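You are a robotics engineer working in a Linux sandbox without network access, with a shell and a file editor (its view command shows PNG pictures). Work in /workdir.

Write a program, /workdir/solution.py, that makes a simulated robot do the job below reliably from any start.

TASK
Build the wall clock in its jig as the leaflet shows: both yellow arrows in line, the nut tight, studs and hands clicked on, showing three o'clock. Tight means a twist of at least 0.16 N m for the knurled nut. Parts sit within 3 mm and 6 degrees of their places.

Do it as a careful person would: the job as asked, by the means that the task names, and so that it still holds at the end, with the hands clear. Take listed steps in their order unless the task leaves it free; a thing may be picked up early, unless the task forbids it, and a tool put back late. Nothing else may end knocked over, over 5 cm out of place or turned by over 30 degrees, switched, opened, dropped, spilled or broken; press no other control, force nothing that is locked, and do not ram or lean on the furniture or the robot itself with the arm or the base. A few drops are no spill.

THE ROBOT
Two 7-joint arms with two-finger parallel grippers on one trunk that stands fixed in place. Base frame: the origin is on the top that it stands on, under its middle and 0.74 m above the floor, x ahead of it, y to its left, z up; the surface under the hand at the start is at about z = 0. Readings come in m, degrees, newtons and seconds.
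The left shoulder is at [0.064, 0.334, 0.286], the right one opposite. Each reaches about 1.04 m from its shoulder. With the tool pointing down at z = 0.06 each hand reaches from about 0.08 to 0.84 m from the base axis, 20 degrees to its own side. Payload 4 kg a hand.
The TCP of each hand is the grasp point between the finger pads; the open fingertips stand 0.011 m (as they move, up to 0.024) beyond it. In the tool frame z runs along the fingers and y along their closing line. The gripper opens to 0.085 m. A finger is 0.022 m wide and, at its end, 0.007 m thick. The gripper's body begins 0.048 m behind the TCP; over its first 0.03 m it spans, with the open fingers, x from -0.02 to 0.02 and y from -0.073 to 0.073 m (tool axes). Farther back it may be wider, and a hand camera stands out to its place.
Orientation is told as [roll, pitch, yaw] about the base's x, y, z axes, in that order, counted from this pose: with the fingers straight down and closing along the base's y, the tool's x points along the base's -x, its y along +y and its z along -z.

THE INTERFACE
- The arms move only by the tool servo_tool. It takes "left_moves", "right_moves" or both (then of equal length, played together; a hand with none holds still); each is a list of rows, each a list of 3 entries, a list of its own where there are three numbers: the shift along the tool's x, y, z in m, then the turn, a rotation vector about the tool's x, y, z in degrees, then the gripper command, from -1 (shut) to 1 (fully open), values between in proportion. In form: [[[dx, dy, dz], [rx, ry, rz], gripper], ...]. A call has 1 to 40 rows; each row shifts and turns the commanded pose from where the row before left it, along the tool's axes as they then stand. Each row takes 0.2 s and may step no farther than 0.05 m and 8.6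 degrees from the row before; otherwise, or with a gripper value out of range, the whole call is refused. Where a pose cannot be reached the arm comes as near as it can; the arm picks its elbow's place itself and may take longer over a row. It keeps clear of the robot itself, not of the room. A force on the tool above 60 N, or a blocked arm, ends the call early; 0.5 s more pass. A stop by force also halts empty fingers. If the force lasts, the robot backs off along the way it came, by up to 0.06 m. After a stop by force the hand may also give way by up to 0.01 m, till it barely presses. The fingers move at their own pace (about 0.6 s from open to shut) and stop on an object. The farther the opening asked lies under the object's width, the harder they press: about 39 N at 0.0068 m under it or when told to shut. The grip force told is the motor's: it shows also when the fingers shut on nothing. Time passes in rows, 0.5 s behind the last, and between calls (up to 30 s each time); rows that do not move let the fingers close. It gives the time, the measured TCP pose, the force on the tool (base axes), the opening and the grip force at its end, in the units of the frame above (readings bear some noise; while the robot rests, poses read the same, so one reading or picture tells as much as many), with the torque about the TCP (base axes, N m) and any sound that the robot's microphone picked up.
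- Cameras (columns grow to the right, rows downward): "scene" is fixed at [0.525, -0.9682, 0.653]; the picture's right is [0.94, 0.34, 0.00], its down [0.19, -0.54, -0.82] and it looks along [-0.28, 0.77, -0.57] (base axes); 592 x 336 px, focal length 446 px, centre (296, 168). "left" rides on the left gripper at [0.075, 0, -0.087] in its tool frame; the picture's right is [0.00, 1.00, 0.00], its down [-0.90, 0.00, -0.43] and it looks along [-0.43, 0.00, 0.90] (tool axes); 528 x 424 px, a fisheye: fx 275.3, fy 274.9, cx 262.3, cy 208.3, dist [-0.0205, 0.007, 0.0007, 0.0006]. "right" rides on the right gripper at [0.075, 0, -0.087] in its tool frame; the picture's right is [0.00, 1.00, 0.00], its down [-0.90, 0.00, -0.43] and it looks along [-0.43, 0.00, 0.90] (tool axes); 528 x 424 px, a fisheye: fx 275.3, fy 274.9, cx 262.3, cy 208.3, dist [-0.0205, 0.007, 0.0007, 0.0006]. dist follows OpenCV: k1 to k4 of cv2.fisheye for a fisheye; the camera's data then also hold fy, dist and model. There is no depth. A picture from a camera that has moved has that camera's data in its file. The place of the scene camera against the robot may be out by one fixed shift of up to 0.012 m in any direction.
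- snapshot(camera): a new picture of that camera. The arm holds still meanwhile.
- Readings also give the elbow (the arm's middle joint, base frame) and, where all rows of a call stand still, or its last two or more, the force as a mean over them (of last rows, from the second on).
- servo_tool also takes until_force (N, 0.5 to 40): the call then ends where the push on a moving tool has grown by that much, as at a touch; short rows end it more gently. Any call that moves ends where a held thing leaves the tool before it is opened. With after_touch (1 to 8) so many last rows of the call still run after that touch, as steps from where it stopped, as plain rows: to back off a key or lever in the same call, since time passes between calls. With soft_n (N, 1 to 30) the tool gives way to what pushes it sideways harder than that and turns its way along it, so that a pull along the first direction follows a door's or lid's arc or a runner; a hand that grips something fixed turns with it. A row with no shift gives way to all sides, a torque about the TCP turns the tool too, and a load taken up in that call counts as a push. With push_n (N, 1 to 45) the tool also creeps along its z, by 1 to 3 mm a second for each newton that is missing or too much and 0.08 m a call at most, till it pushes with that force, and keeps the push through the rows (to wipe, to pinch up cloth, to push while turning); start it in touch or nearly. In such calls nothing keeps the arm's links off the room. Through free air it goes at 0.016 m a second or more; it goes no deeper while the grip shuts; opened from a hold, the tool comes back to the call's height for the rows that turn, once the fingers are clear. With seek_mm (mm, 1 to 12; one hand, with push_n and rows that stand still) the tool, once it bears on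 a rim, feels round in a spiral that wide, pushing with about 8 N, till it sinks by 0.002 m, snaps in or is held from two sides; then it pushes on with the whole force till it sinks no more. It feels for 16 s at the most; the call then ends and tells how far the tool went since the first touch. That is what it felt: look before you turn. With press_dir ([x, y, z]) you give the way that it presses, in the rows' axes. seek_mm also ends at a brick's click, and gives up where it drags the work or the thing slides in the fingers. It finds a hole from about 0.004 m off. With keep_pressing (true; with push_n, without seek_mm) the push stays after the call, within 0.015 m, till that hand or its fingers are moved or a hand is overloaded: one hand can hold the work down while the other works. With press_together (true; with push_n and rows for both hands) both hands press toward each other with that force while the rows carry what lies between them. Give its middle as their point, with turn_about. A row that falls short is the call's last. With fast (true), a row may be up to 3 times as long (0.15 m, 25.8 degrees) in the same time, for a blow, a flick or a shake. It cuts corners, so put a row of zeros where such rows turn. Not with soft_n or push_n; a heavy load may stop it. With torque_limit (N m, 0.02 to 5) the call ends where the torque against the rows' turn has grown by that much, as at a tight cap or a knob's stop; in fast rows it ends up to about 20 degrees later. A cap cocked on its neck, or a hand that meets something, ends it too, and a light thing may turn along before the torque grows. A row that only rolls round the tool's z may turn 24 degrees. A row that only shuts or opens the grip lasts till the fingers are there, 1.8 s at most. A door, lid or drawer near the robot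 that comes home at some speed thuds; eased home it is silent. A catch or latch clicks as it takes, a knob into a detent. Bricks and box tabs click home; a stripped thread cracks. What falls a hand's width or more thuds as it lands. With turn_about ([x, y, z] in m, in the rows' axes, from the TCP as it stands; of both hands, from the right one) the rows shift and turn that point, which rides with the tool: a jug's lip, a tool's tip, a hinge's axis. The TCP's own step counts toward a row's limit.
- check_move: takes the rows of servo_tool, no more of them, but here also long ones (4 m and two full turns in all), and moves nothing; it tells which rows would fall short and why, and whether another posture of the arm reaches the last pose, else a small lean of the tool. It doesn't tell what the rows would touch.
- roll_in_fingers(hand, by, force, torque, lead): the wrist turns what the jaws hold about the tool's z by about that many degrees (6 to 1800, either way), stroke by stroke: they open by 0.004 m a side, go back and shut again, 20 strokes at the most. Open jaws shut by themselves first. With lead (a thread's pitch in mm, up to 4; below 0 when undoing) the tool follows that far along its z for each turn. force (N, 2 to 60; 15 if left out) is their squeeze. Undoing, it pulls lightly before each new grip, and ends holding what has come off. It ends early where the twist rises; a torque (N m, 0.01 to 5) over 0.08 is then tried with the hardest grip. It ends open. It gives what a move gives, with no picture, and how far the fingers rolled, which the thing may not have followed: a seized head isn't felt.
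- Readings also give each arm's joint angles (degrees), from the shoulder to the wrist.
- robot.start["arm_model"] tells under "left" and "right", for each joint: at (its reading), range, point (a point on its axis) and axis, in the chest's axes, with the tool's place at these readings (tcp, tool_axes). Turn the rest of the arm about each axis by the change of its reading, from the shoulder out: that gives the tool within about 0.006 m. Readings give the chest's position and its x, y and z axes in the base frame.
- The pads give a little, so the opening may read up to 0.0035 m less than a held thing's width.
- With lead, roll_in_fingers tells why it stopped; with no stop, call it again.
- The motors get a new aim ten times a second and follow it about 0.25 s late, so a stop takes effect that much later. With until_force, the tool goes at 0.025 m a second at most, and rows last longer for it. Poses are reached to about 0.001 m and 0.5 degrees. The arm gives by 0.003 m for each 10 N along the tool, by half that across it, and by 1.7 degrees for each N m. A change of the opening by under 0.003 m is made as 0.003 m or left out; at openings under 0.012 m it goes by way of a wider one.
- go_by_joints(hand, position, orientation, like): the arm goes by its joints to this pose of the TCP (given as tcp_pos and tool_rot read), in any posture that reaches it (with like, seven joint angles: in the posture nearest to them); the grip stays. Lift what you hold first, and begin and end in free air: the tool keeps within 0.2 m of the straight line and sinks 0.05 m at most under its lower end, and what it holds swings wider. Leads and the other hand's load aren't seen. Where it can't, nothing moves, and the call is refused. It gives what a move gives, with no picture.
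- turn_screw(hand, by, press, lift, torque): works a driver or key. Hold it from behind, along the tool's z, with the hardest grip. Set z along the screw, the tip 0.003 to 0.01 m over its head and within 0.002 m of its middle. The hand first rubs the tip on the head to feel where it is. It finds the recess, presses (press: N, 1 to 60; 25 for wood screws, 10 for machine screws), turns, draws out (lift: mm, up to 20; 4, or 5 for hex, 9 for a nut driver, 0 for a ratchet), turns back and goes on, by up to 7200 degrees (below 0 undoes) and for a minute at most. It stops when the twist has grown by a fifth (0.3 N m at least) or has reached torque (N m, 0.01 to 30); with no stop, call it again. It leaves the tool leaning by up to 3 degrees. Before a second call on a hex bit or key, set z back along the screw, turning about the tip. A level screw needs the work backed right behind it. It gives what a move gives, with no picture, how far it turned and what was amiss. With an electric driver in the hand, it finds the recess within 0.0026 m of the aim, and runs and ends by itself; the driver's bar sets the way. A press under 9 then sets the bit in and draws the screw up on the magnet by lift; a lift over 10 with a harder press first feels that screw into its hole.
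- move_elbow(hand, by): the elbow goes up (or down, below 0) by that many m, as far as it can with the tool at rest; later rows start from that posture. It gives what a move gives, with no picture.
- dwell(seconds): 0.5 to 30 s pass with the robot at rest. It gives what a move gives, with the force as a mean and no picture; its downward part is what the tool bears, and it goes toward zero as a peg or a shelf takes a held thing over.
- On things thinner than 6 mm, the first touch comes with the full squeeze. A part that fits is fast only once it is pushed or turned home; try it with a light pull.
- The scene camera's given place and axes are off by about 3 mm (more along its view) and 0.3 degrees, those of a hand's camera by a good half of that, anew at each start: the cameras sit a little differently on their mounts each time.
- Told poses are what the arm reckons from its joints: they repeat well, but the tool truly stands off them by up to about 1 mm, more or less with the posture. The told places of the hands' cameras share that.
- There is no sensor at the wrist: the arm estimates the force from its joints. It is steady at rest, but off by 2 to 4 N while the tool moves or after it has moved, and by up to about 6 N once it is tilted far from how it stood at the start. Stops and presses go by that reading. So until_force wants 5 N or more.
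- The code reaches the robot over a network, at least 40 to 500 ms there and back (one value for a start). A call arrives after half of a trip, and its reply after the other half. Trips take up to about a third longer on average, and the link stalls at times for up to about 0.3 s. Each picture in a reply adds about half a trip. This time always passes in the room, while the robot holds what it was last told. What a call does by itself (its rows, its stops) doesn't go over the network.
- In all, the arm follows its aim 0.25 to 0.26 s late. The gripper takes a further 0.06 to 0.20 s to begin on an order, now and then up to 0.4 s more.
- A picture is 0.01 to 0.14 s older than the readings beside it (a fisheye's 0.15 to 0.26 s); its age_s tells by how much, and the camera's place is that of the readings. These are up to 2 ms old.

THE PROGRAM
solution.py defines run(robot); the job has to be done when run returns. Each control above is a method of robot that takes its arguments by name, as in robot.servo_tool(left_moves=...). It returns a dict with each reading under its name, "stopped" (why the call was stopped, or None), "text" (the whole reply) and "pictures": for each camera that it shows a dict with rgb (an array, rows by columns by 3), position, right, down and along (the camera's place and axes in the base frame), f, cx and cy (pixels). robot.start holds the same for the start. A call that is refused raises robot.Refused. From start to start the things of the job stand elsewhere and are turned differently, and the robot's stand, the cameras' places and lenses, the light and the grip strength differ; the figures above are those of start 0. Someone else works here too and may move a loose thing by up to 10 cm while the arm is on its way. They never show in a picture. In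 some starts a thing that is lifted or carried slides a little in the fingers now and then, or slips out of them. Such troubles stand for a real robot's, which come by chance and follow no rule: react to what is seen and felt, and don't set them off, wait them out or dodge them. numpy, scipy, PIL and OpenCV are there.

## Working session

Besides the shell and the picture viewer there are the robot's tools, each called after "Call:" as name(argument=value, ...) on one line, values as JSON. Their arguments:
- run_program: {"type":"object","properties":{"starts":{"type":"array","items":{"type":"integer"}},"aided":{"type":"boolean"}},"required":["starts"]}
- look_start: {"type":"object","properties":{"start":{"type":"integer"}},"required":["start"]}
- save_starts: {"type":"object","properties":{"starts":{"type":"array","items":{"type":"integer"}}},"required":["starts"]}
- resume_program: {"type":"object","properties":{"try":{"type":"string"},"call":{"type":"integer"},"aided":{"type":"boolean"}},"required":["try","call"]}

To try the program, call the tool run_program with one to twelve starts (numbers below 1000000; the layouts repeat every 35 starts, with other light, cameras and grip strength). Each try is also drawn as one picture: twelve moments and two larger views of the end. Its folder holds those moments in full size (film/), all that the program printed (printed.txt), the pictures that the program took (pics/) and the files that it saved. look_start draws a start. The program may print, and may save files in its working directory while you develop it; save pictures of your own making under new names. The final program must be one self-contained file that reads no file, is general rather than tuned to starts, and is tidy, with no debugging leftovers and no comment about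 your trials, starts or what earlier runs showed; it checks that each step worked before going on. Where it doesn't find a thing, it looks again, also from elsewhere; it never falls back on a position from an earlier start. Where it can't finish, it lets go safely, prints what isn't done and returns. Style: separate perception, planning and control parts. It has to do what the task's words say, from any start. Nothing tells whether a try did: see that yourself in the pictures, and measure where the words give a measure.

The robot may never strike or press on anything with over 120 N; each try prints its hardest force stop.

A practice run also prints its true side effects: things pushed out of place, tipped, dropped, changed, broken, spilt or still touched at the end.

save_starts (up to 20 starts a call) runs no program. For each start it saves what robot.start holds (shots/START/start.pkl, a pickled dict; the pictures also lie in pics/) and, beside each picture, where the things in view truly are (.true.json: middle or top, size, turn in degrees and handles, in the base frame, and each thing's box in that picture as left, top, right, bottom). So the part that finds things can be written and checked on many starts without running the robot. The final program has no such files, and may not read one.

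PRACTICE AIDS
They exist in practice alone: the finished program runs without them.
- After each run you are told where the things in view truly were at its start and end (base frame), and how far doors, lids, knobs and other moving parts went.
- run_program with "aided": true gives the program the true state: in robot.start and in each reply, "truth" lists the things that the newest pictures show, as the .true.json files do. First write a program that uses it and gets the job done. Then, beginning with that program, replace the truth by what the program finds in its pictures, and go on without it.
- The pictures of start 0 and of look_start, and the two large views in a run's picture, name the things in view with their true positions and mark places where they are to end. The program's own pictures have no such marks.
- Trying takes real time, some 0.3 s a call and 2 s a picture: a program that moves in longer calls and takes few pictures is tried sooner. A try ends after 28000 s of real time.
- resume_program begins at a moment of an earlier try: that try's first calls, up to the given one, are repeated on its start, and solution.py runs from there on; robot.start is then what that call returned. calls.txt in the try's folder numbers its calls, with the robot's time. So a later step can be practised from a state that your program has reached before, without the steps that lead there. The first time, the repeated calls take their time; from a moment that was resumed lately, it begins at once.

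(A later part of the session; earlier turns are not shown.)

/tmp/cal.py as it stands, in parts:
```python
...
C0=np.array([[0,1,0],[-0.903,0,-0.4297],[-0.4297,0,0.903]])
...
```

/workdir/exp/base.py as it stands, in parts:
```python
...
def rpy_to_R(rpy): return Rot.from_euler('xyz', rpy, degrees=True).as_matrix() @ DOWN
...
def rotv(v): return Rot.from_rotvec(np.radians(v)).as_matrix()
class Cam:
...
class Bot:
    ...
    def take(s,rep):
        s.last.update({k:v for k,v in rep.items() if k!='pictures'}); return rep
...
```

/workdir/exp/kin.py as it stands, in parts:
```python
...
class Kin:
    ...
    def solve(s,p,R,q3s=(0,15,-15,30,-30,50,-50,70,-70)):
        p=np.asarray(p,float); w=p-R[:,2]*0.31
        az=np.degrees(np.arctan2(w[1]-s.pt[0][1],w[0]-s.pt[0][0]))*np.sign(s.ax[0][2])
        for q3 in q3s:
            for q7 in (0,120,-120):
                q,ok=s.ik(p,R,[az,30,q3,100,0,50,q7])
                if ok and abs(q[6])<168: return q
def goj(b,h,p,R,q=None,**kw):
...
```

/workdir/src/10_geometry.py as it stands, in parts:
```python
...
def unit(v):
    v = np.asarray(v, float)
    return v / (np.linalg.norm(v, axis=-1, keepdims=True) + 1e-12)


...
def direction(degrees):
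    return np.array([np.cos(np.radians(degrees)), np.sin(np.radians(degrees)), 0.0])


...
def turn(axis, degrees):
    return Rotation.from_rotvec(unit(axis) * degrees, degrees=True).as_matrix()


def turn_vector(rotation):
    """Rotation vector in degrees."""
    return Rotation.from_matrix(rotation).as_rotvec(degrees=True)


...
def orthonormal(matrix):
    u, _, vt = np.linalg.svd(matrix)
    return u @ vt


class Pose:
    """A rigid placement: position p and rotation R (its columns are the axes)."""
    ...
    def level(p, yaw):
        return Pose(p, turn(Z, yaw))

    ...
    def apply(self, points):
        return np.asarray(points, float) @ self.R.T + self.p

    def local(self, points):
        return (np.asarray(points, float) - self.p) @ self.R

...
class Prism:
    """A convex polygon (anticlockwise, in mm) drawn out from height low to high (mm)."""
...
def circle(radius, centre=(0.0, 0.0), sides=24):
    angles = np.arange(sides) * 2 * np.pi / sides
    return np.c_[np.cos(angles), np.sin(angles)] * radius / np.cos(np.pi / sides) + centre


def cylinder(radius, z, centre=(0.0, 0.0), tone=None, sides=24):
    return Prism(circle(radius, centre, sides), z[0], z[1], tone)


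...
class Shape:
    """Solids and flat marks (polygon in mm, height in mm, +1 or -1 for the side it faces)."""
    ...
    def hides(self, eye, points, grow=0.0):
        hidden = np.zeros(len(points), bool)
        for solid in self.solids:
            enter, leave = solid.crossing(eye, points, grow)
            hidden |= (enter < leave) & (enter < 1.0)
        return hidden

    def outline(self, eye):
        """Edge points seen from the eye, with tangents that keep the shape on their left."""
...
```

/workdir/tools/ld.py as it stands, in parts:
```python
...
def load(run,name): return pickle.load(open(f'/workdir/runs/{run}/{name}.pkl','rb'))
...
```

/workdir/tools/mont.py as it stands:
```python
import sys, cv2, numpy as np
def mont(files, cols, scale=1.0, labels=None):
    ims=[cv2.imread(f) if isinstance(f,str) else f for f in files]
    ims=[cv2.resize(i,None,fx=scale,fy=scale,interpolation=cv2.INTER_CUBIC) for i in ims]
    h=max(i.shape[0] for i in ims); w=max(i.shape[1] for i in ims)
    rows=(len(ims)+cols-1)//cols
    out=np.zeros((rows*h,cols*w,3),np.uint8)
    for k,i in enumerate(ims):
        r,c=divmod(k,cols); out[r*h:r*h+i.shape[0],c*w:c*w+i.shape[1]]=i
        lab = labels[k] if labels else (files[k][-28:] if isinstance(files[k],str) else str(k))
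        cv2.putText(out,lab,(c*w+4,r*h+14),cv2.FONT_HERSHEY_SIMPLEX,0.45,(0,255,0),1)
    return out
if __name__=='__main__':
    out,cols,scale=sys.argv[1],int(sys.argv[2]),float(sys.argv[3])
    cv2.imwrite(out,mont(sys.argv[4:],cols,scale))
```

```bash
cd /workdir; cat >> /tmp/cal.py <<'E'
print('--- from tcp')
def fix(d,x):
    c=Cam(d['pic']); T=rpy_to_R(d['right_tool_rot']); c.R=C0@T.T
    c.p=np.array(d['right_tcp_pos'])+T@([0.075,0,-0.0873]+x[:3]*1e-3); c.R=rotv(x[3:6])@c.R; return c
s=least_squares(res,[0,0,0,0,0,0,0.509,-0.2065,45,0.012,0.042],x_scale='jac',loss='soft_l1')
print(np.round(s.x,4).tolist(),'rms px',np.sqrt(np.mean(s.fun[:-7]**2))*0.2)
e=s.fun[:-7].reshape(-1,2)*0.2
for k in range(6): print(k,np.round(e[[o[0]==k for o in obs]].mean(0),2),np.round(e[[o[0]==k for o in obs]].std(0),2))
import glob
for f in sorted(glob.glob('/workdir/runs/00[456]*/*.pkl'))[::2]:
    d=pickle.load(open(f,'rb')); h=d['cam']; c=Cam(d['pic']); R=rpy_to_R(d[h+'_tool_rot'])
    print(f[-14:],np.round((c.p-d[h+'_tcp_pos']-R@[0.075,0,-0.0873])*1000,1),np.round((c.p-d[h+'_tcp_pos'])@R*1000,1),np.round(Rot.from_matrix(c.R.T@C0@R.T).as_rotvec(degrees=True),2))
E
python3 /tmp/cal.py | sed -n '/--- from/,$p'
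```

```text
--- from tcp
[-0.7165, -0.414, -1.0318, 0.2712, -0.1462, -0.0385, 0.5109, -0.2071, 44.791, 0.0119, 0.0422] rms px 0.18707852939700823
0 [-0.01  0.08] [0.16 0.16]
1 [-0.17 -0.18] [0.07 0.18]
2 [ 0.07 -0.11] [0.14 0.07]
3 [0.03 0.03] [0.09 0.1 ]
4 [-0.1   0.37] [0.06 0.1 ]
5 [ 0.12 -0.17] [0.12 0.09]
rt0/leaf00.pkl [ 0.  -0.7 -1.4] [ 76.2  -0.5 -86.4] [ 0.06 -0.04  0.03]
rt0/leaf02.pkl [ 0.  -0.4 -1.6] [ 76.1  -0.3 -86.2] [ 0.02 -0.13 -0.05]
rt0/leaf10.pkl [ 0.7 -1.2 -1.3] [ 76.1  -1.3 -86.5] [0.14 0.13 0.15]
rt0/leaf12.pkl [ 0.1 -0.9 -1.9] [ 76.6  -0.7 -86. ] [0.23 0.22 0.11]
rt0/leaf20.pkl [-0.6 -0.6 -1.5] [ 76.5   0.1 -86.6] [-0.05  0.1  -0.01]
rt0/leaf22.pkl [-0.1 -0.8 -1.5] [ 76.4  -0.5 -86.5] [ 0.03 -0.09 -0.02]
art0/disc1.pkl [-0.2 -0.   0.1] [ 75.1   0.1 -87.5] [0.2  0.03 0.03]
art0/gold1.pkl [0.3 0.4 0.4] [ 74.5  -0.4 -87.5] [-0.07  0.17  0.1 ]
rt0/grip12.pkl [-0.4  0.2  0.2] [ 74.9   0.4 -87.5] [0.1  0.   0.02]
rt0/grip50.pkl [-0.5  0.2  0.1] [ 74.9   0.5 -87.4] [0.1  0.   0.03]
rt0/jig225.pkl [-0.6  0.6  0.3] [ 75.   -0.8 -87.6] [-0.02  0.01  0.17]
art0/jig45.pkl [-0.5 -0.3  0. ] [ 75.6   0.1 -87.3] [ 0.09 -0.01  0.16]
rt0/mov140.pkl [-0.4  0.2 -0.3] [ 74.6   0.1 -87.1] [0.04 0.04 0.03]
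rt0/mov215.pkl [-0.2  0.2  0.2] [ 74.7  -0.  -87.5] [ 0.12  0.11 -0.03]
t0/tray135.pkl [-0.3 -0.1  0.2] [ 74.9   0.3 -87.5] [ 0.11  0.11 -0.11]
t0/tray300.pkl [-0.1  0.3 -0.2] [ 75.3   0.1 -87. ] [ 0.01  0.06 -0.05]
0/trayside.pkl [-0.5 -0.1  0.1] [ 75.3   0.3 -87.5] [0.12 0.03 0.02]
rt0/white2.pkl [-0.1 -0.1  0.3] [ 75.1   0.2 -87.6] [0.08 0.06 0.1 ]
tart0/cal1.pkl [0.1 0.2 0.1] [ 74.9  -0.2 -87.4] [0.09 0.06 0.04]
tart0/cal3.pkl [-0.2  0.4  0. ] [ 75.5   0.2 -87.3] [ 0.01  0.   -0.  ]
tart0/cal5.pkl [-0.5  0.1 -0.1] [ 75.1   0.4 -87.2] [ 0.09 -0.02  0.07]
rt0/fing12.pkl [-0.3  0.  -0.1] [ 74.9   0.3 -87.2] [0.09 0.04 0.01]
rt0/fing30.pkl [-0.2  0.  -0. ] [ 75.    0.2 -87.3] [0.14 0.07 0.07]
rt0/fing85.pkl [-0.2 -0.1  0. ] [ 75.    0.3 -87.3] [0.08 0.07 0.  ]
```

```bash
cd /workdir; cat > src/30_camera.py <<'E'


# ======================================================================================
# Perception: cameras and outline fitting
# ======================================================================================

class View:
    """One picture with the camera that took it (camera axes: right, down, along)."""

    def __init__(self, picture, camera=None, tool=None, opening=None):
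        axes = np.array([picture["right"], picture["down"], picture["along"]], float)
        self.camera = camera or Pose(picture["position"], orthonormal(axes.T))
        self.tool, self.opening = tool, opening
        self.focal = np.array([picture["f"], picture.get("fy", picture["f"])], float)
        self.centre = np.array([picture["cx"], picture["cy"]], float)
        self.fisheye = np.array(picture["dist"], float) if picture.get("model") == "fisheye" else None
        self.rgb = cv2.GaussianBlur(np.asarray(picture["rgb"], np.float32) / 255.0, (0, 0), 0.6)
        self.size = np.array(self.rgb.shape[1::-1])
        self.screens = [] if tool is None else [(hand_outline(opening), tool)]

    def _stretch(self, angle):
        return 1.0 + np.polyval(np.r_[self.fisheye[::-1], 0.0], angle * angle)

    def project(self, points):
        q = self.camera.local(points)
        if self.fisheye is None:
            return q[..., :2] / np.maximum(q[..., 2:], 1e-6) * self.focal + self.centre
        off_axis = np.hypot(q[..., 0], q[..., 1]) + 1e-12
        angle = np.arctan2(off_axis, q[..., 2])
        return q[..., :2] * (angle * self._stretch(angle) / off_axis)[..., None] * self.focal + self.centre

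    def ray(self, pixels):
        m = (np.asarray(pixels, float) - self.centre) / self.focal
        if self.fisheye is None:
            return unit(np.concatenate([m, np.ones_like(m[..., :1])], -1)) @ self.camera.R.T
        angle = bent = np.hypot(m[..., 0], m[..., 1]) + 1e-12
        for _ in range(4):
            angle = bent / self._stretch(angle)
        q = np.concatenate([m * (np.sin(angle) / bent)[..., None], np.cos(angle)[..., None]], -1)
        return q @ self.camera.R.T

    def at_height(self, pixels, height):
        ray = self.ray(pixels)
        return self.camera.p + ray * ((height - self.camera.p[2]) / np.minimum(ray[..., 2], -1e-3))[..., None]

    def pixel_size(self, point):
        """Metres that one pixel covers at a point."""
        return float(np.linalg.norm(point - self.camera.p) / self.focal[0])

    def frames(self, pixels, border=4):
        inside = ((pixels > border) & (pixels < self.size - 1 - border)).all(-1)
        if self.fisheye is not None:
            inside &= np.linalg.norm((pixels - self.centre) / self.focal, axis=-1) < FISHEYE_FIELD
        return inside

    def shows(self, points, screens=()):
        """Which points lie in the picture and behind neither the own hand nor a screen."""
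        seen = self.frames(self.project(points))
        for shape, pose in [*self.screens, *screens]:
            seen &= ~shape.hides(pose.local(self.camera.p), pose.local(points))
        return seen

    def sample(self, pixels, image=None):
        spots = np.asarray(pixels, np.float32)
        image = self.rgb if image is None else image
        flat = spots.reshape(-1, 2)
        grid = np.resize(flat, ((len(flat) + 999) // 1000, 1000, 2))
        values = cv2.remap(image, grid, None, cv2.INTER_LINEAR, borderMode=cv2.BORDER_REPLICATE)
        return values.reshape(-1, *image.shape[2:])[:len(flat)].reshape(spots.shape[:-1] + image.shape[2:])


class Edges:
    """A shape's outline at a pose, matched against the colour steps of one picture."""

    def __init__(self, view, shape, pose, reach, screens=(), sign=None):
        points, tangents = shape.outline(pose.local(view.camera.p))
        points, tangents = pose.apply(points), tangents @ pose.R.T
        seen = view.shows(points, screens) if len(points) else np.zeros(0, bool)
        self.view, self.points, tangents = view, points[seen], tangents[seen]
        if not seen.any():
            self.offsets = self.strength = np.zeros(0)
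            self.gradient = np.zeros((0, 3))
            return
        self.pixels = view.project(self.points)
        motion = np.stack([view.project(self.points + axis * 1e-5) - self.pixels for axis in (X, Y, Z)], -1) / 1e-5
        along = unit(np.einsum("ijk,ik->ij", motion, tangents))
        self.normals = along[:, ::-1] * [-1.0, 1.0]
        self.gradient = np.einsum("ijk,ij->ik", motion, self.normals)
        self._search(along, reach, sign)

    def _search(self, along, reach, sign):
        steps = np.arange(-reach - 1.5, reach + 1.51, 0.5)
        spots = self.pixels[:, None] + steps[:, None] * self.normals[:, None]
        profile = sum(self.view.sample(spots + side * along[:, None]) for side in (-0.7, 0.7)) / 2
        mean = profile.mean(1, keepdims=True)
        step = (profile[:, :-4] - profile[:, 4:]) / (np.linalg.norm(mean, axis=-1, keepdims=True) + 0.12)
        shade = (step * unit(mean)).sum(-1)
        hue = np.linalg.norm(step - shade[..., None] * unit(mean), axis=-1)
        strength = np.hypot(shade, 3.0 * hue) if sign is None else np.maximum(step @ sign, 0.0)
        before, here, after = strength[:, :-2], strength[:, 1:-1], strength[:, 2:]
        places = steps[3:-3]
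        merit = np.sqrt(here) * np.exp(-0.5 * (places / reach) ** 2) * ((here >= before) & (here > after))
        pick = np.arange(len(merit)), merit.argmax(1)
        bend = np.minimum(before[pick] - 2 * here[pick] + after[pick], -1e-9)
        self.offsets = places[pick[1]] + 0.25 * np.clip((before[pick] - after[pick]) / bend, -1, 1)
        self.strength = here[pick] * (merit[pick] > 0)

    def weights(self, tolerance):
        return np.minimum(self.strength / CLEAR_EDGE, 1.0) ** 2 / (1.0 + (self.offsets / tolerance) ** 2) ** 2

    def agreement(self):
        """For each point, how well a clear edge lies on it (0 to 1)."""
        return np.minimum(self.strength / CLEAR_EDGE, 1.0) * np.exp(-0.5 * (self.offsets / 0.7) ** 2)


class Fit:
    """A fitted pose, the share of its outline that the pictures bear out, and how much was seen."""

    def __init__(self, pose, score, count):
        self.pose, self.score, self.count = pose, score, count


def fit_outline(shape, guess, views, shift=(5, 5, 0.5), swing=(0.1, 0.1, 10), axes=None,
                reaches=(5, 3, 2, 1.5, 1.5), screens=(), sign=None):
    """Moves a shape from a guess until its outline lies on the pictures' edges.

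    shift (mm) and swing (degrees) tell how far the guess may be off along and about the axes.
    """
    axes = np.eye(3) if axes is None else axes
    prior = np.zeros((6, 6))
    prior[:3, :3] = axes @ np.diag((np.array(shift, float) * MM) ** -2) @ axes.T
    prior[3:, 3:] = axes @ np.diag(np.radians(swing) ** -2) @ axes.T
    pose = guess
    for reach in reaches:
        drift = np.r_[pose.p - guess.p, np.radians(turn_vector(pose.R @ guess.R.T))]
        normal, pull = prior.copy(), -prior @ drift
        for view in views:
            edges = Edges(view, shape, pose, reach, screens, sign)
            rows = np.c_[edges.gradient, np.cross(edges.points - pose.p, edges.gradient)]
            weights = edges.weights(0.6 * reach)
            normal += rows.T @ (rows * weights[:, None])
            pull += rows.T @ (weights * edges.offsets)
        move = np.linalg.solve(normal, pull)
        pose = Pose(pose.p + move[:3], Rotation.from_rotvec(move[3:]).as_matrix() @ pose.R)
    agreement = np.concatenate([Edges(view, shape, pose, 1.5, screens, sign).agreement() for view in views])
    return Fit(pose, float(agreement.mean()) if len(agreement) else 0.0, len(agreement))
E
cat > src/20_models.py <<'E'
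FISHEYE_FIELD = 1.02
CLEAR_EDGE = 0.15
def fingertip(opening):
    return float(np.interp(opening, [0.0, 0.012, 0.02, 0.03, 0.06, 0.0852], [0.0236,0.0238,0.0236,0.023,0.0185,0.0107]))
def hand_outline(opening):
    w=opening/2/MM; t=fingertip(opening)/MM
    return Shape([box((-12,12),(w-0.5,w+9),(t-60,t+1)),box((-12,12),(-w-9,-w+0.5),(t-60,t+1))],spacing=50)
MOUNT=Pose([0.075,0,-0.0873],orthonormal(np.array([[0,1,0],[-0.903,0,-0.4297],[-0.4297,0,0.903]]).T))
DOWN=np.diag([-1.0,1.0,-1.0])
E
cat > tools/dev.py <<'E'
import glob, pickle, sys, json, time
for f in sorted(glob.glob('/workdir/src/[1-6]*.py')): exec(compile(open(f).read(),f,'exec'))
sys.path.insert(0,'/workdir/tools')
from mont import mont
np.set_printoptions(suppress=True,linewidth=160)
def load(run,name): return pickle.load(open(f'/workdir/runs/{run}/{name}.pkl','rb'))
def start(s): return pickle.load(open(f'/workdir/shots/{s}/start.pkl','rb'))
M0=Pose(MOUNT.p+np.array([-0.72,-0.41,-0.6])*MM, MOUNT.R@turn([0.27,-0.146,-0.04],0.31).T)
def oldview(run,name,mount=None):
    d=load(run,name); h=d['cam']
    T=Pose(d[h+'_tcp_pos'],Rotation.from_euler('xyz',d[h+'_tool_rot'],degrees=True).as_matrix()@DOWN)
    v=View(d['pic'],T@(mount or M0),T,d[h+'_width']); v.raw=d['pic']['rgb']; return v
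def show(view,items=(),ctr=None,n=40,k=6,gamma=0.8,edges=True):
    """crop round 3D point ctr with outlines of (shape,pose)"""
    im=(getattr(view,'raw',None)/255. if hasattr(view,'raw') else view.rgb)[...,::-1]
    im=(255*np.clip(im/max(0.4,np.percentile(im,99.5)),0,1)**gamma).astype(np.uint8)
    if ctr is None: x0=y0=0
    else:
        u=view.project(np.asarray(ctr,float)); x0,y0=int(np.clip(u[0],0,im.shape[1]))-n,int(np.clip(u[1],0,im.shape[0]))-n
        im=cv2.copyMakeBorder(im,n,n,n,n,0)[y0+n:y0+3*n,x0+n:x0+3*n]
    im=cv2.resize(im,None,fx=k,fy=k,interpolation=cv2.INTER_CUBIC)
    for it in items:
        e=Edges(view,it[0],it[1],1.5,sign=it[2] if len(it)>2 else None)
        if len(e.points)==0: continue
        for p,a in zip(e.pixels,e.agreement()):
            q=(p-(x0,y0)+0.5)*k-0.5
            cv2.circle(im,(int(round(q[0])),int(round(q[1]))),1 if k>=2 else 0,(0,255,0) if a>0.4 else (255,0,255),-1)
    return im
def tri(views,pix):
    A=np.zeros((3,3)); b=np.zeros(3)
    for v,u in zip(views,pix):
        d=v.ray(np.array(u,float)); M=np.eye(3)-np.outer(d,d); A+=M; b+=M@v.camera.p
    return np.linalg.solve(A,b)
def measure(make,x0,views,sig=None,reaches=(4,3,2,1.5,1.5,1.5),sign=None):
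    """make(x)->list of (shape,pose); fits parameters x by edges (sample counts must not change for small steps)"""
    x=np.array(x0,float); sig=np.full(len(x),3.0) if sig is None else np.array(sig,float)
    for reach in reaches:
        H=np.diag(sig**-2.0); g=-(x-x0)/sig**2; base=make(x); alt=[make(x+np.eye(len(x))[i]*1e-4) for i in range(len(x))]
        for j,(sh,po) in enumerate(base):
            W=po.apply(sh.points); dW=np.array([(a[j][1].apply(a[j][0].points)-W)/1e-4 if len(a[j][0].points)==len(W) else W*0 for a in alt])
            for v in views:
                e=Edges(v,sh,po,reach,[b for i,b in enumerate(base) if i!=j],sign)
                if not len(e.points): continue
                idx=np.argmin(((e.points[:,None]-W[None])**2).sum(-1),1)
                J=np.einsum('pnk,nk->np',dW[:,idx],e.gradient); w=e.weights(0.6*reach)
                H+=J.T@(J*w[:,None]); g+=J.T@(w*e.offsets)
        x+=np.linalg.solve(H,g)
    return x
E
cat > /tmp/m1.py <<'E'
exec(open('/workdir/tools/dev.py').read())
r='005_start0'
V=[oldview(r,k) for k in ('jig45','jig135','jig225','jig300','jigfar')]
def jig(x):
    P=Pose.level([x[0]*MM,x[1]*MM,0],x[2])
    R,zp,rp,rb,zb,hb,zt,wi,wo,zw,ua,wa,za,gap=x[3:17]
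    S=[cylinder(rb,(0,zb),sides=72),box((-hb,hb),(-hb,hb),(zb,zt)),box((hb,ua),(-wa,wa),(zb,za))]
    S+=[cylinder(rp,(zp-5,zp),R*direction(60*k)[:2]) for k in range(6)]
    S+=[box((-wo,-wi),(-wi,wi),(zt,zw)),box((-wi,wi),(wi,wo),(zt,zw)),box((-wi,wi),(-wo,-wi),(zt,zw)),box((wi,wo),(gap,wi),(zt,zw)),box((wi,wo),(-wi,-gap),(zt,zw))]
    t0,t1,tw,b0,b1,bw=x[17:23]
    return [(Shape(S,[(np.array([(t0,-tw),(t1,0),(t0,tw)]),za+0.3,1),(np.array([(b0,-bw),(b1,-bw),(b1,bw),(b0,bw)]),za+0.3,1)],spacing=2,creases=True),P)]
x=measure(jig,[325.3,-127.3,45, 75,62,5.5,88,6,50,44,29.5,33.5,50,121,20,43,15, 95,117,14,93,119,18],V)
print(dict(zip('x y yaw R zp rp rb zb hb zt wi wo zw ua wa za gap t0 t1 tw b0 b1 bw'.split(),np.round(x,1).tolist())))
cv2.imwrite('/workdir/v/a.png',mont([show(v,jig(x),[0.335,-0.117,0.05],150,2.7) for v in (V[0],V[2])],2))
E
python3 /tmp/m1.py
```

```text
{'x': 324.7, 'y': -128.2, 'yaw': 44.8, 'R': 75.6, 'zp': 61.1, 'rp': 5.2, 'rb': 90.3, 'zb': 4.3, 'hb': 51.0, 'zt': 41.0, 'wi': 30.1, 'wo': 33.5, 'zw': 49.1, 'ua': 123.4, 'wa': 20.1, 'za': 38.3, 'gap': 13.9, 't0': 98.6, 't1': 121.0, 'tw': 14.2, 'b0': 95.2, 'b1': 123.2, 'bw': 18.1}
```

View /workdir/v/a.png

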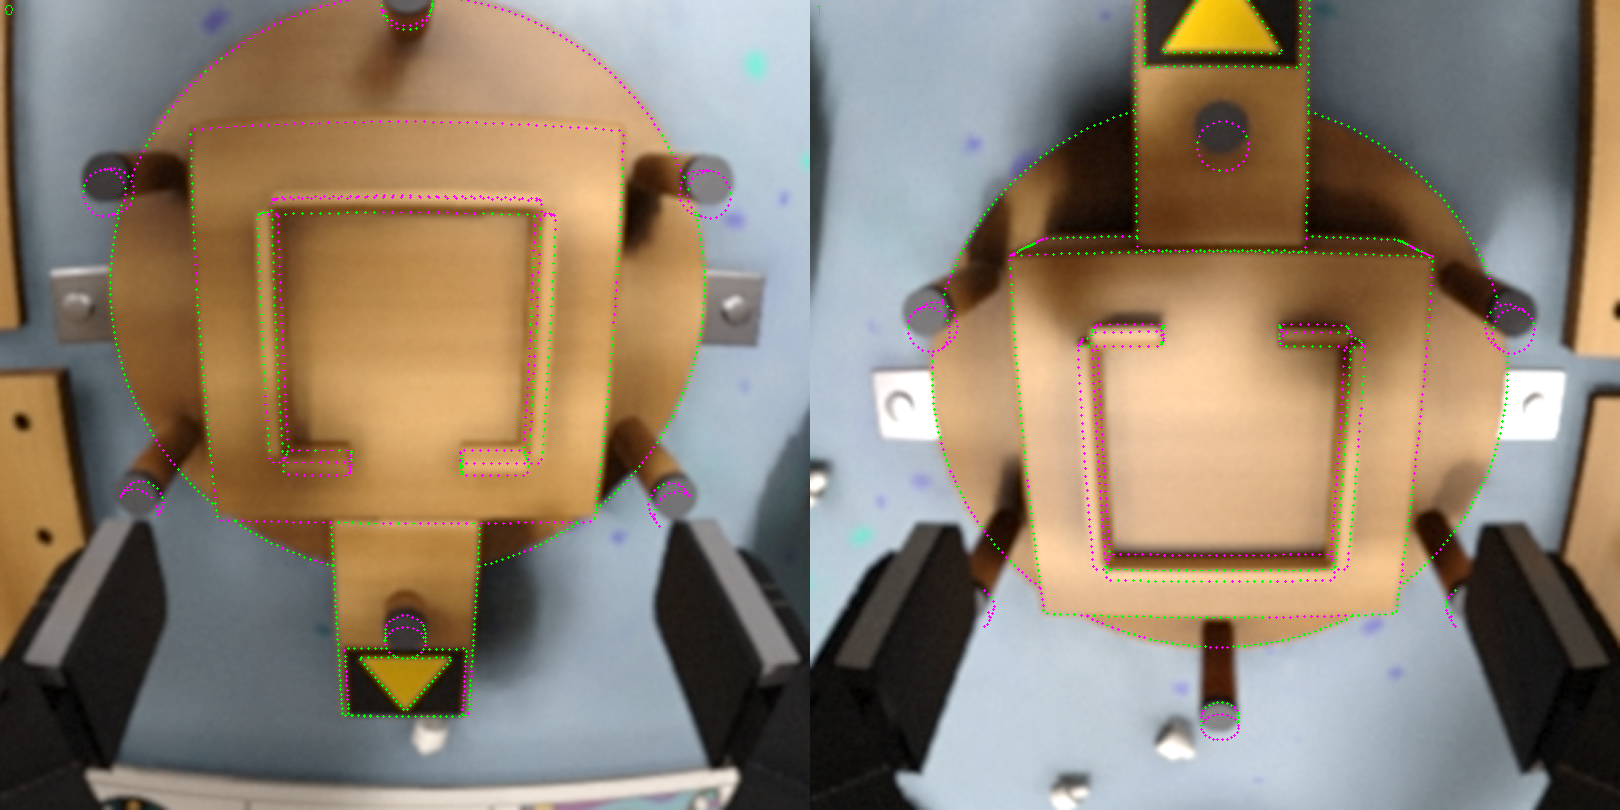

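```bash
cd /workdir; sed -i 's/45, 75,62,5.5,88,6,50,44,29.5,33.5,50,121,20,43,15, 95,117,14,93,119,18/45, 78,54,5.5,90,6,51,40,30,34,47,124,20,38,14, 98.6,121,14,95,123,18/; $d' /tmp/m1.py; cat >> /tmp/m1.py <<'E'
def pr(n,x): print(dict(zip(n.split(),np.round(x,2).tolist())))
ims=[show(V[0],jig(x),[0.325,-0.127,0.05],130,1.54)]
# tray
V=[oldview(r,k) for k in ('tray45','tray135','tray225','tray300','trayside')]
def tray(x):
    P=Pose.level([x[0]*MM,x[1]*MM,0],x[2]); a,b,z,r0,r1,r2,r3,zr=x[3:]
    return [(Shape([box((-a,a),(-b,b),(0,z)),box((r0,r1),(r2,r3),(z,zr))],spacing=2,creases=True),P)]
x=measure(tray,[420.6,-309.7,45,64,75,8,-9,58,-2,6,18],V); pr('tray x y yaw a b z r0 r1 r2 r3 zr',x); TR=tray(x)
def ring(x): return [(Shape([cylinder(x[3],(-x[5],0))],[(circle(x[4]),0,1)],spacing=1),Pose(x[:3]*MM))]
for n,g in (('rubber',[356,-302,20,13,4.7,2]),('steel',[392,-339,20,11.5,4.7,2]),('nut',[467,-342,15,12,4.3,7])):
    x=measure(ring,g,V,[2,2,2,1,1,0.5]); pr(n+'x y z ro ri h',x); print('  in tray',TR[0][1].local(x[:3]*MM)/MM)
    ims.append(show(V[4],ring(x),x[:3]*MM,25,8))
def hand(x):
    P=Pose(x[:3]*MM,turn(Z,x[3])@turn(Y,x[4])@turn(X,x[5])); ro,ri,h,b0,w0,x1,w1,L=x[6:]
    return [(Shape([cylinder(ro,(0,h),tone='w'),Prism([(5,-w0),(x1,-w1),(L,-0.2),(L,0.2),(x1,w1),(5,w0)],b0,b0+1.5,'w')],[(circle(ri),h,1)],spacing=1),P)]
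x=measure(hand,[396,-281,18,-51,0,0,7,3,7,0,3.5,33,5.5,47],V,[2,2,2,3,2,2,1,1,1,1,1,3,1,3]); pr('hour x y z yaw pit rol ro ri h b0 w0 x1 w1 L',x);print('  in tray',TR[0][1].local(x[:3]*MM)/MM)
ims.append(show(V[4],hand(x),np.array([408,-296,22])*MM,50,4))
x=measure(hand,[451,-266,20,-45,11,0,7,1.7,7,0,3,47,4,66],V,[2,2,2,3,2,2,1,1,1,1,1,3,1,3]); pr('min x y z yaw pit rol ro ri h b0 w0 x1 w1 L',x)
ims.append(show(V[4],hand(x),np.array([471,-287,18])*MM,50,4))
# studs
V=[oldview(r,k) for k in ('white1','white2','gold1','trayside','tray225')]
def stud(x):
    P=Pose(x[:3]*MM,turn(Z,x[3])@turn(Y,x[4])); rh,hh,rp,lp,rt,lt=x[5:]
    return [(Shape([cylinder(rh,(0,hh),tone='w'),cylinder(rp,(-lp,0),tone='w'),cylinder(rt,(-lt,-lp),tone='w')],spacing=0.8),P)]
x=measure(stud,[320.7,-369,6,-72,90,6,9,3,5.5,2,7],V,[2,2,2,10,3,1,1,1,1,1,1]); pr('white x y z yaw pit rh hh rp lp rt lt',x)
ims+=[show(V[0],[],x[:3]*MM,20,10),show(V[0],stud(x),x[:3]*MM,20,10)]
x=measure(stud,[260,-408,7,0,0,9,9,3,5.5,2,7],V,[2,2,2,0.1,0.1,1,1,.1,.1,.1,.1]); pr('gold x y z yaw pit rh hh rp lp rt lt',x)
ims.append(show(V[2],stud(x),x[:3]*MM,25,8))
V=[oldview(r,k) for k in ('mov140','mov185','mov215')]
def mov(x):
    P=Pose.level([x[0]*MM,x[1]*MM,0],x[2]); a,h,l,w,zh,r1,z1,r2,z2,r3,z3=x[3:]
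    return [(Shape([box((-a,a),(-a,a),(0,h)),box((a,l),(-w,w),(0,zh)),cylinder(r1,(h,z1)),cylinder(r2,(z1,z2)),cylinder(r3,(z2,z3))],spacing=1),P)]
x=measure(mov,[56.4,-165.6,73,28,14,46,10,1.5,4,38,2.7,44,1.3,51],V,[2,2,3,.01,1,2,2,2,.5,2,.5,2,.5,.01]); pr('mov x y yaw a h l w zh r1 z1 r2 z2 r3 z3',x)
ims+=[show(V[0],mov(x),[0.059,-0.157,0.02],57,3.5),show(V[0],[],[0.056,-0.166,0.035],20,10)]
V=[oldview(r,k) for k in ('disc1','disc2','jigfar','jig45')]
def disc(x):
    P=Pose.level(x[:3]*MM,x[3]); R,h,Rh,ri,ro,t0,t1,tw=x[4:]
    M=[(circle(q,Rh*direction(30*k)[:2],12),0,1) for k in range(12) for q in (ri,)]
    return [(Shape([cylinder(R,(-h,0),sides=72)],M+[(np.array([(t0,-tw),(t1,0),(t0,tw)]),0,1)],spacing=1.5),P)]
x=measure(disc,[214,66,63,70,90,13,74,3,4.8,42,56,8],V,[2,2,2,2,.1,2,2,.5,.5,3,3,3]); pr('disc x y z yaw R h Rh ri ro t0 t1 tw',x)
ims+=[show(V[1],disc(x),x[:3]*MM,130,1.54),show(V[1],[],x[:3]*MM,25,8)]
cv2.imwrite('/workdir/v/a.png',mont(ims,4))
E
sed -i 's/^def jig(x):/def jig(x):/' /tmp/m1.py; python3 /tmp/m1.py
```

```text
{'x': 324.2, 'y': -128.7, 'yaw': 44.8, 'R': 80.5, 'zp': 51.4, 'rp': 5.9, 'rb': 90.7, 'zb': 4.0, 'hb': 51.3, 'zt': 39.8, 'wi': 30.9, 'wo': 34.0, 'zw': 46.9, 'ua': 124.1, 'wa': 20.1, 'za': 38.2, 'gap': 13.7, 't0': 99.4, 't1': 121.8, 'tw': 14.1, 'b0': 95.9, 'b1': 123.9, 'bw': 18.1}
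{'tray': 421.13, 'x': -310.59, 'y': 44.7, 'yaw': 65.31, 'a': 75.46, 'b': 7.39, 'z': -8.16, 'r0': 58.26, 'r1': -2.06, 'r2': 6.03, 'r3': 17.09}
{'rubberx': 355.79, 'y': -301.78, 'z': 19.99, 'ro': 12.86, 'ri': 4.03, 'h': 1.41}
  in tray [-40.25064332  52.2284333   19.99171747]
{'steelx': 392.57, 'y': -339.05, 'z': 19.82, 'ro': 11.34, 'ri': 4.92, 'h': 1.63}
  in tray [-40.31731169  -0.14190599  19.82271804]
{'nutx': 467.21, 'y': -342.93, 'z': 14.98, 'ro': 11.49, 'ri': 4.9, 'h': 6.61}
  in tray [ 10.00703937 -55.39864253  14.98210935]
{'hour': 396.15, 'x': -280.33, 'y': 18.49, 'z': -50.95, 'yaw': -0.78, 'pit': -0.28, 'rol': 7.1, 'ro': 2.9, 'ri': 6.92, 'h': 0.36, 'b0': 3.12, 'w0': 32.91, 'x1': 5.64, 'w1': 47.0}
  in tray [ 3.52288711 39.08719249 18.48589464]
{'min': 450.54, 'x': -266.64, 'y': 21.15, 'z': -45.58, 'yaw': 10.58, 'pit': 0.63, 'rol': 7.08, 'ro': 1.65, 'ri': 6.86, 'h': 0.0, 'b0': 3.08, 'w0': 46.23, 'x1': 4.14, 'w1': 65.6}
{'white': 320.07, 'x': -368.55, 'y': 5.59, 'z': -70.08, 'yaw': 88.92, 'pit': 6.22, 'rh': 9.0, 'hh': 3.36, 'rp': 5.61, 'lp': 1.96, 'rt': 6.59}
{'gold': 259.72, 'x': -407.7, 'y': 6.67, 'z': -0.0, 'yaw': 0.0, 'pit': 8.51, 'rh': 8.52, 'hh': 3.0, 'rp': 5.5, 'lp': 1.99, 'rt': 6.99}
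{'mov': 56.42, 'x': -164.86, 'y': 72.71, 'yaw': 28.0, 'a': 15.48, 'h': 45.33, 'l': 8.19, 'w': 8.45, 'zh': 4.76, 'r1': 37.43, 'z1': 3.19, 'r2': 46.8, 'z2': 1.38, 'r3': 51.0}
{'disc': 215.0, 'x': 65.82, 'y': 64.36, 'z': 69.82, 'yaw': 89.93, 'R': 13.85, 'h': 74.22, 'Rh': 4.83, 'ri': 4.8, 'ro': 42.26, 't0': 62.79, 't1': 7.24}
```

View /workdir/v/a.png

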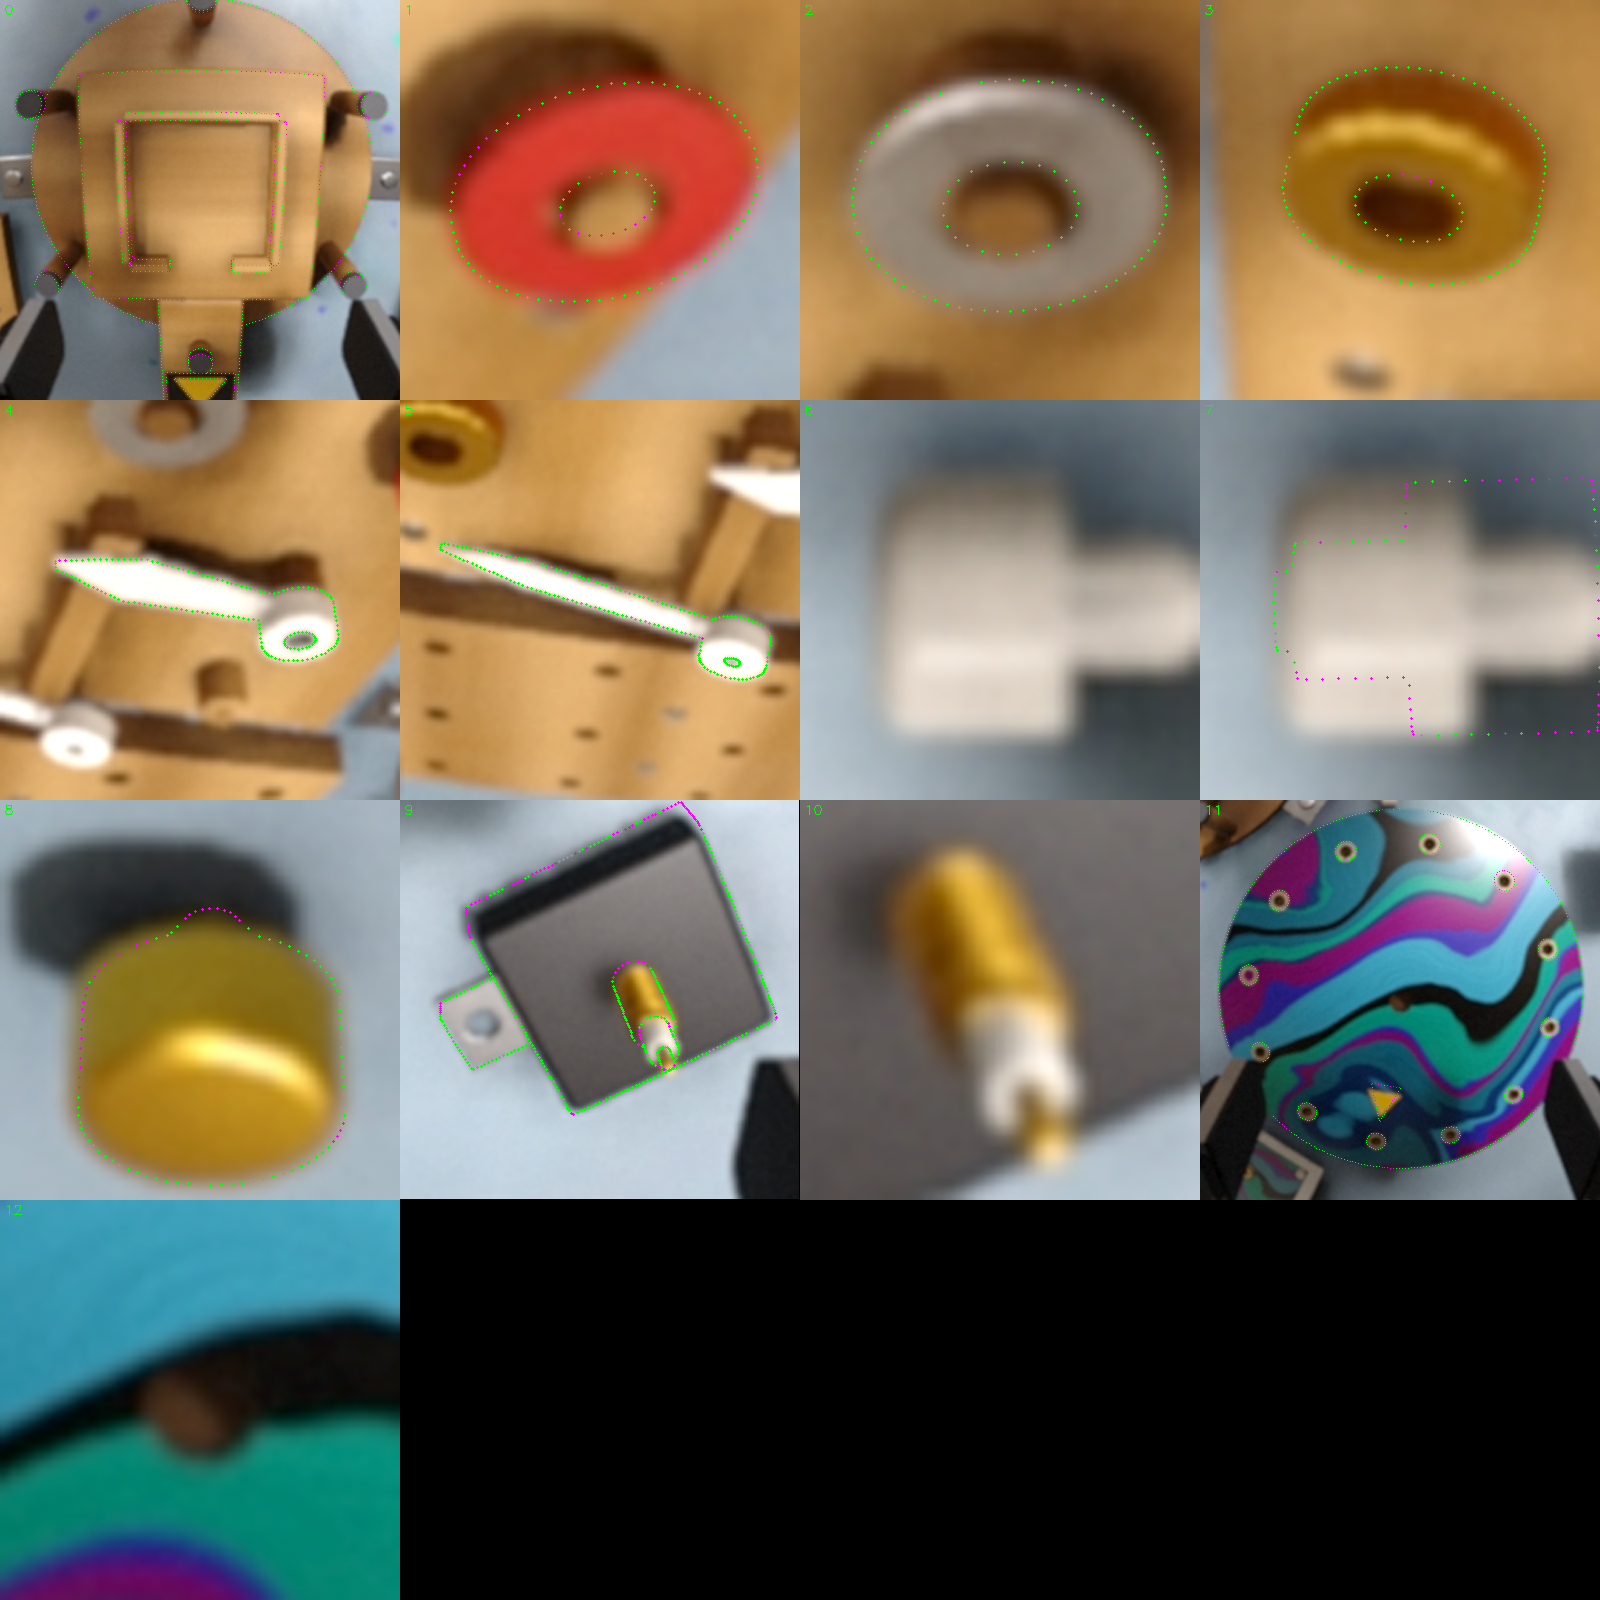

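```bash
cd /workdir
cat > exp/e4.py <<'E'
def run(robot):
    T=time.time(); print('begin',T)
    b=Bot(robot); h='right'
    goj(b,h,[0.42,-0.45,0.2],rpy_to_R([0,0,60]))
    def do(name,rows,**kw):
        s=b.last['time_s']; rep=b.take(robot.servo_tool(right_moves=rows,**kw)); print(name,rep['right_tcp_pos'],rep['right_tool_rot'],rep['right_joint angles'],'%.1f'%(rep['time_s']-s),rep['stopped']); return rep
    do('roll',[[[0,0,0],[0,0,-24],1]]*8)
    do('roll back',[[[0,0,0],[0,0,24],1]]*8)
    do('fast',[[[0,0.01,0],[0,0,-20],1]]*8,fast=True)
    s=b.last['time_s']; rep=b.take(robot.move_elbow(hand=h,by=0.3)); print('elbow',rep['right_tcp_pos'],rep['right_joint angles'],rep['time_s']-s)
    goj(b,h,[0.42,-0.45,0.12],rpy_to_R([0,0,180]))
    for d in (0.003,0.001):
        P=[]
        for i in range(14):
            rep=b.take(robot.servo_tool(right_moves=[[[0,0,d],[0,0,0],1]])); P.append(np.r_[np.array(rep['right_tcp_pos'])*1000+[0,0,d*1000*i],rep['right_tool_rot'][:2]])
        P=np.array(P); print('step',d); print(np.round(P-P.mean(0),1).T)
    print('end',time.time(),time.time()-T)
E
cat exp/base.py exp/kin.py exp/e4.py > solution.py
```

```text
(no output)
```

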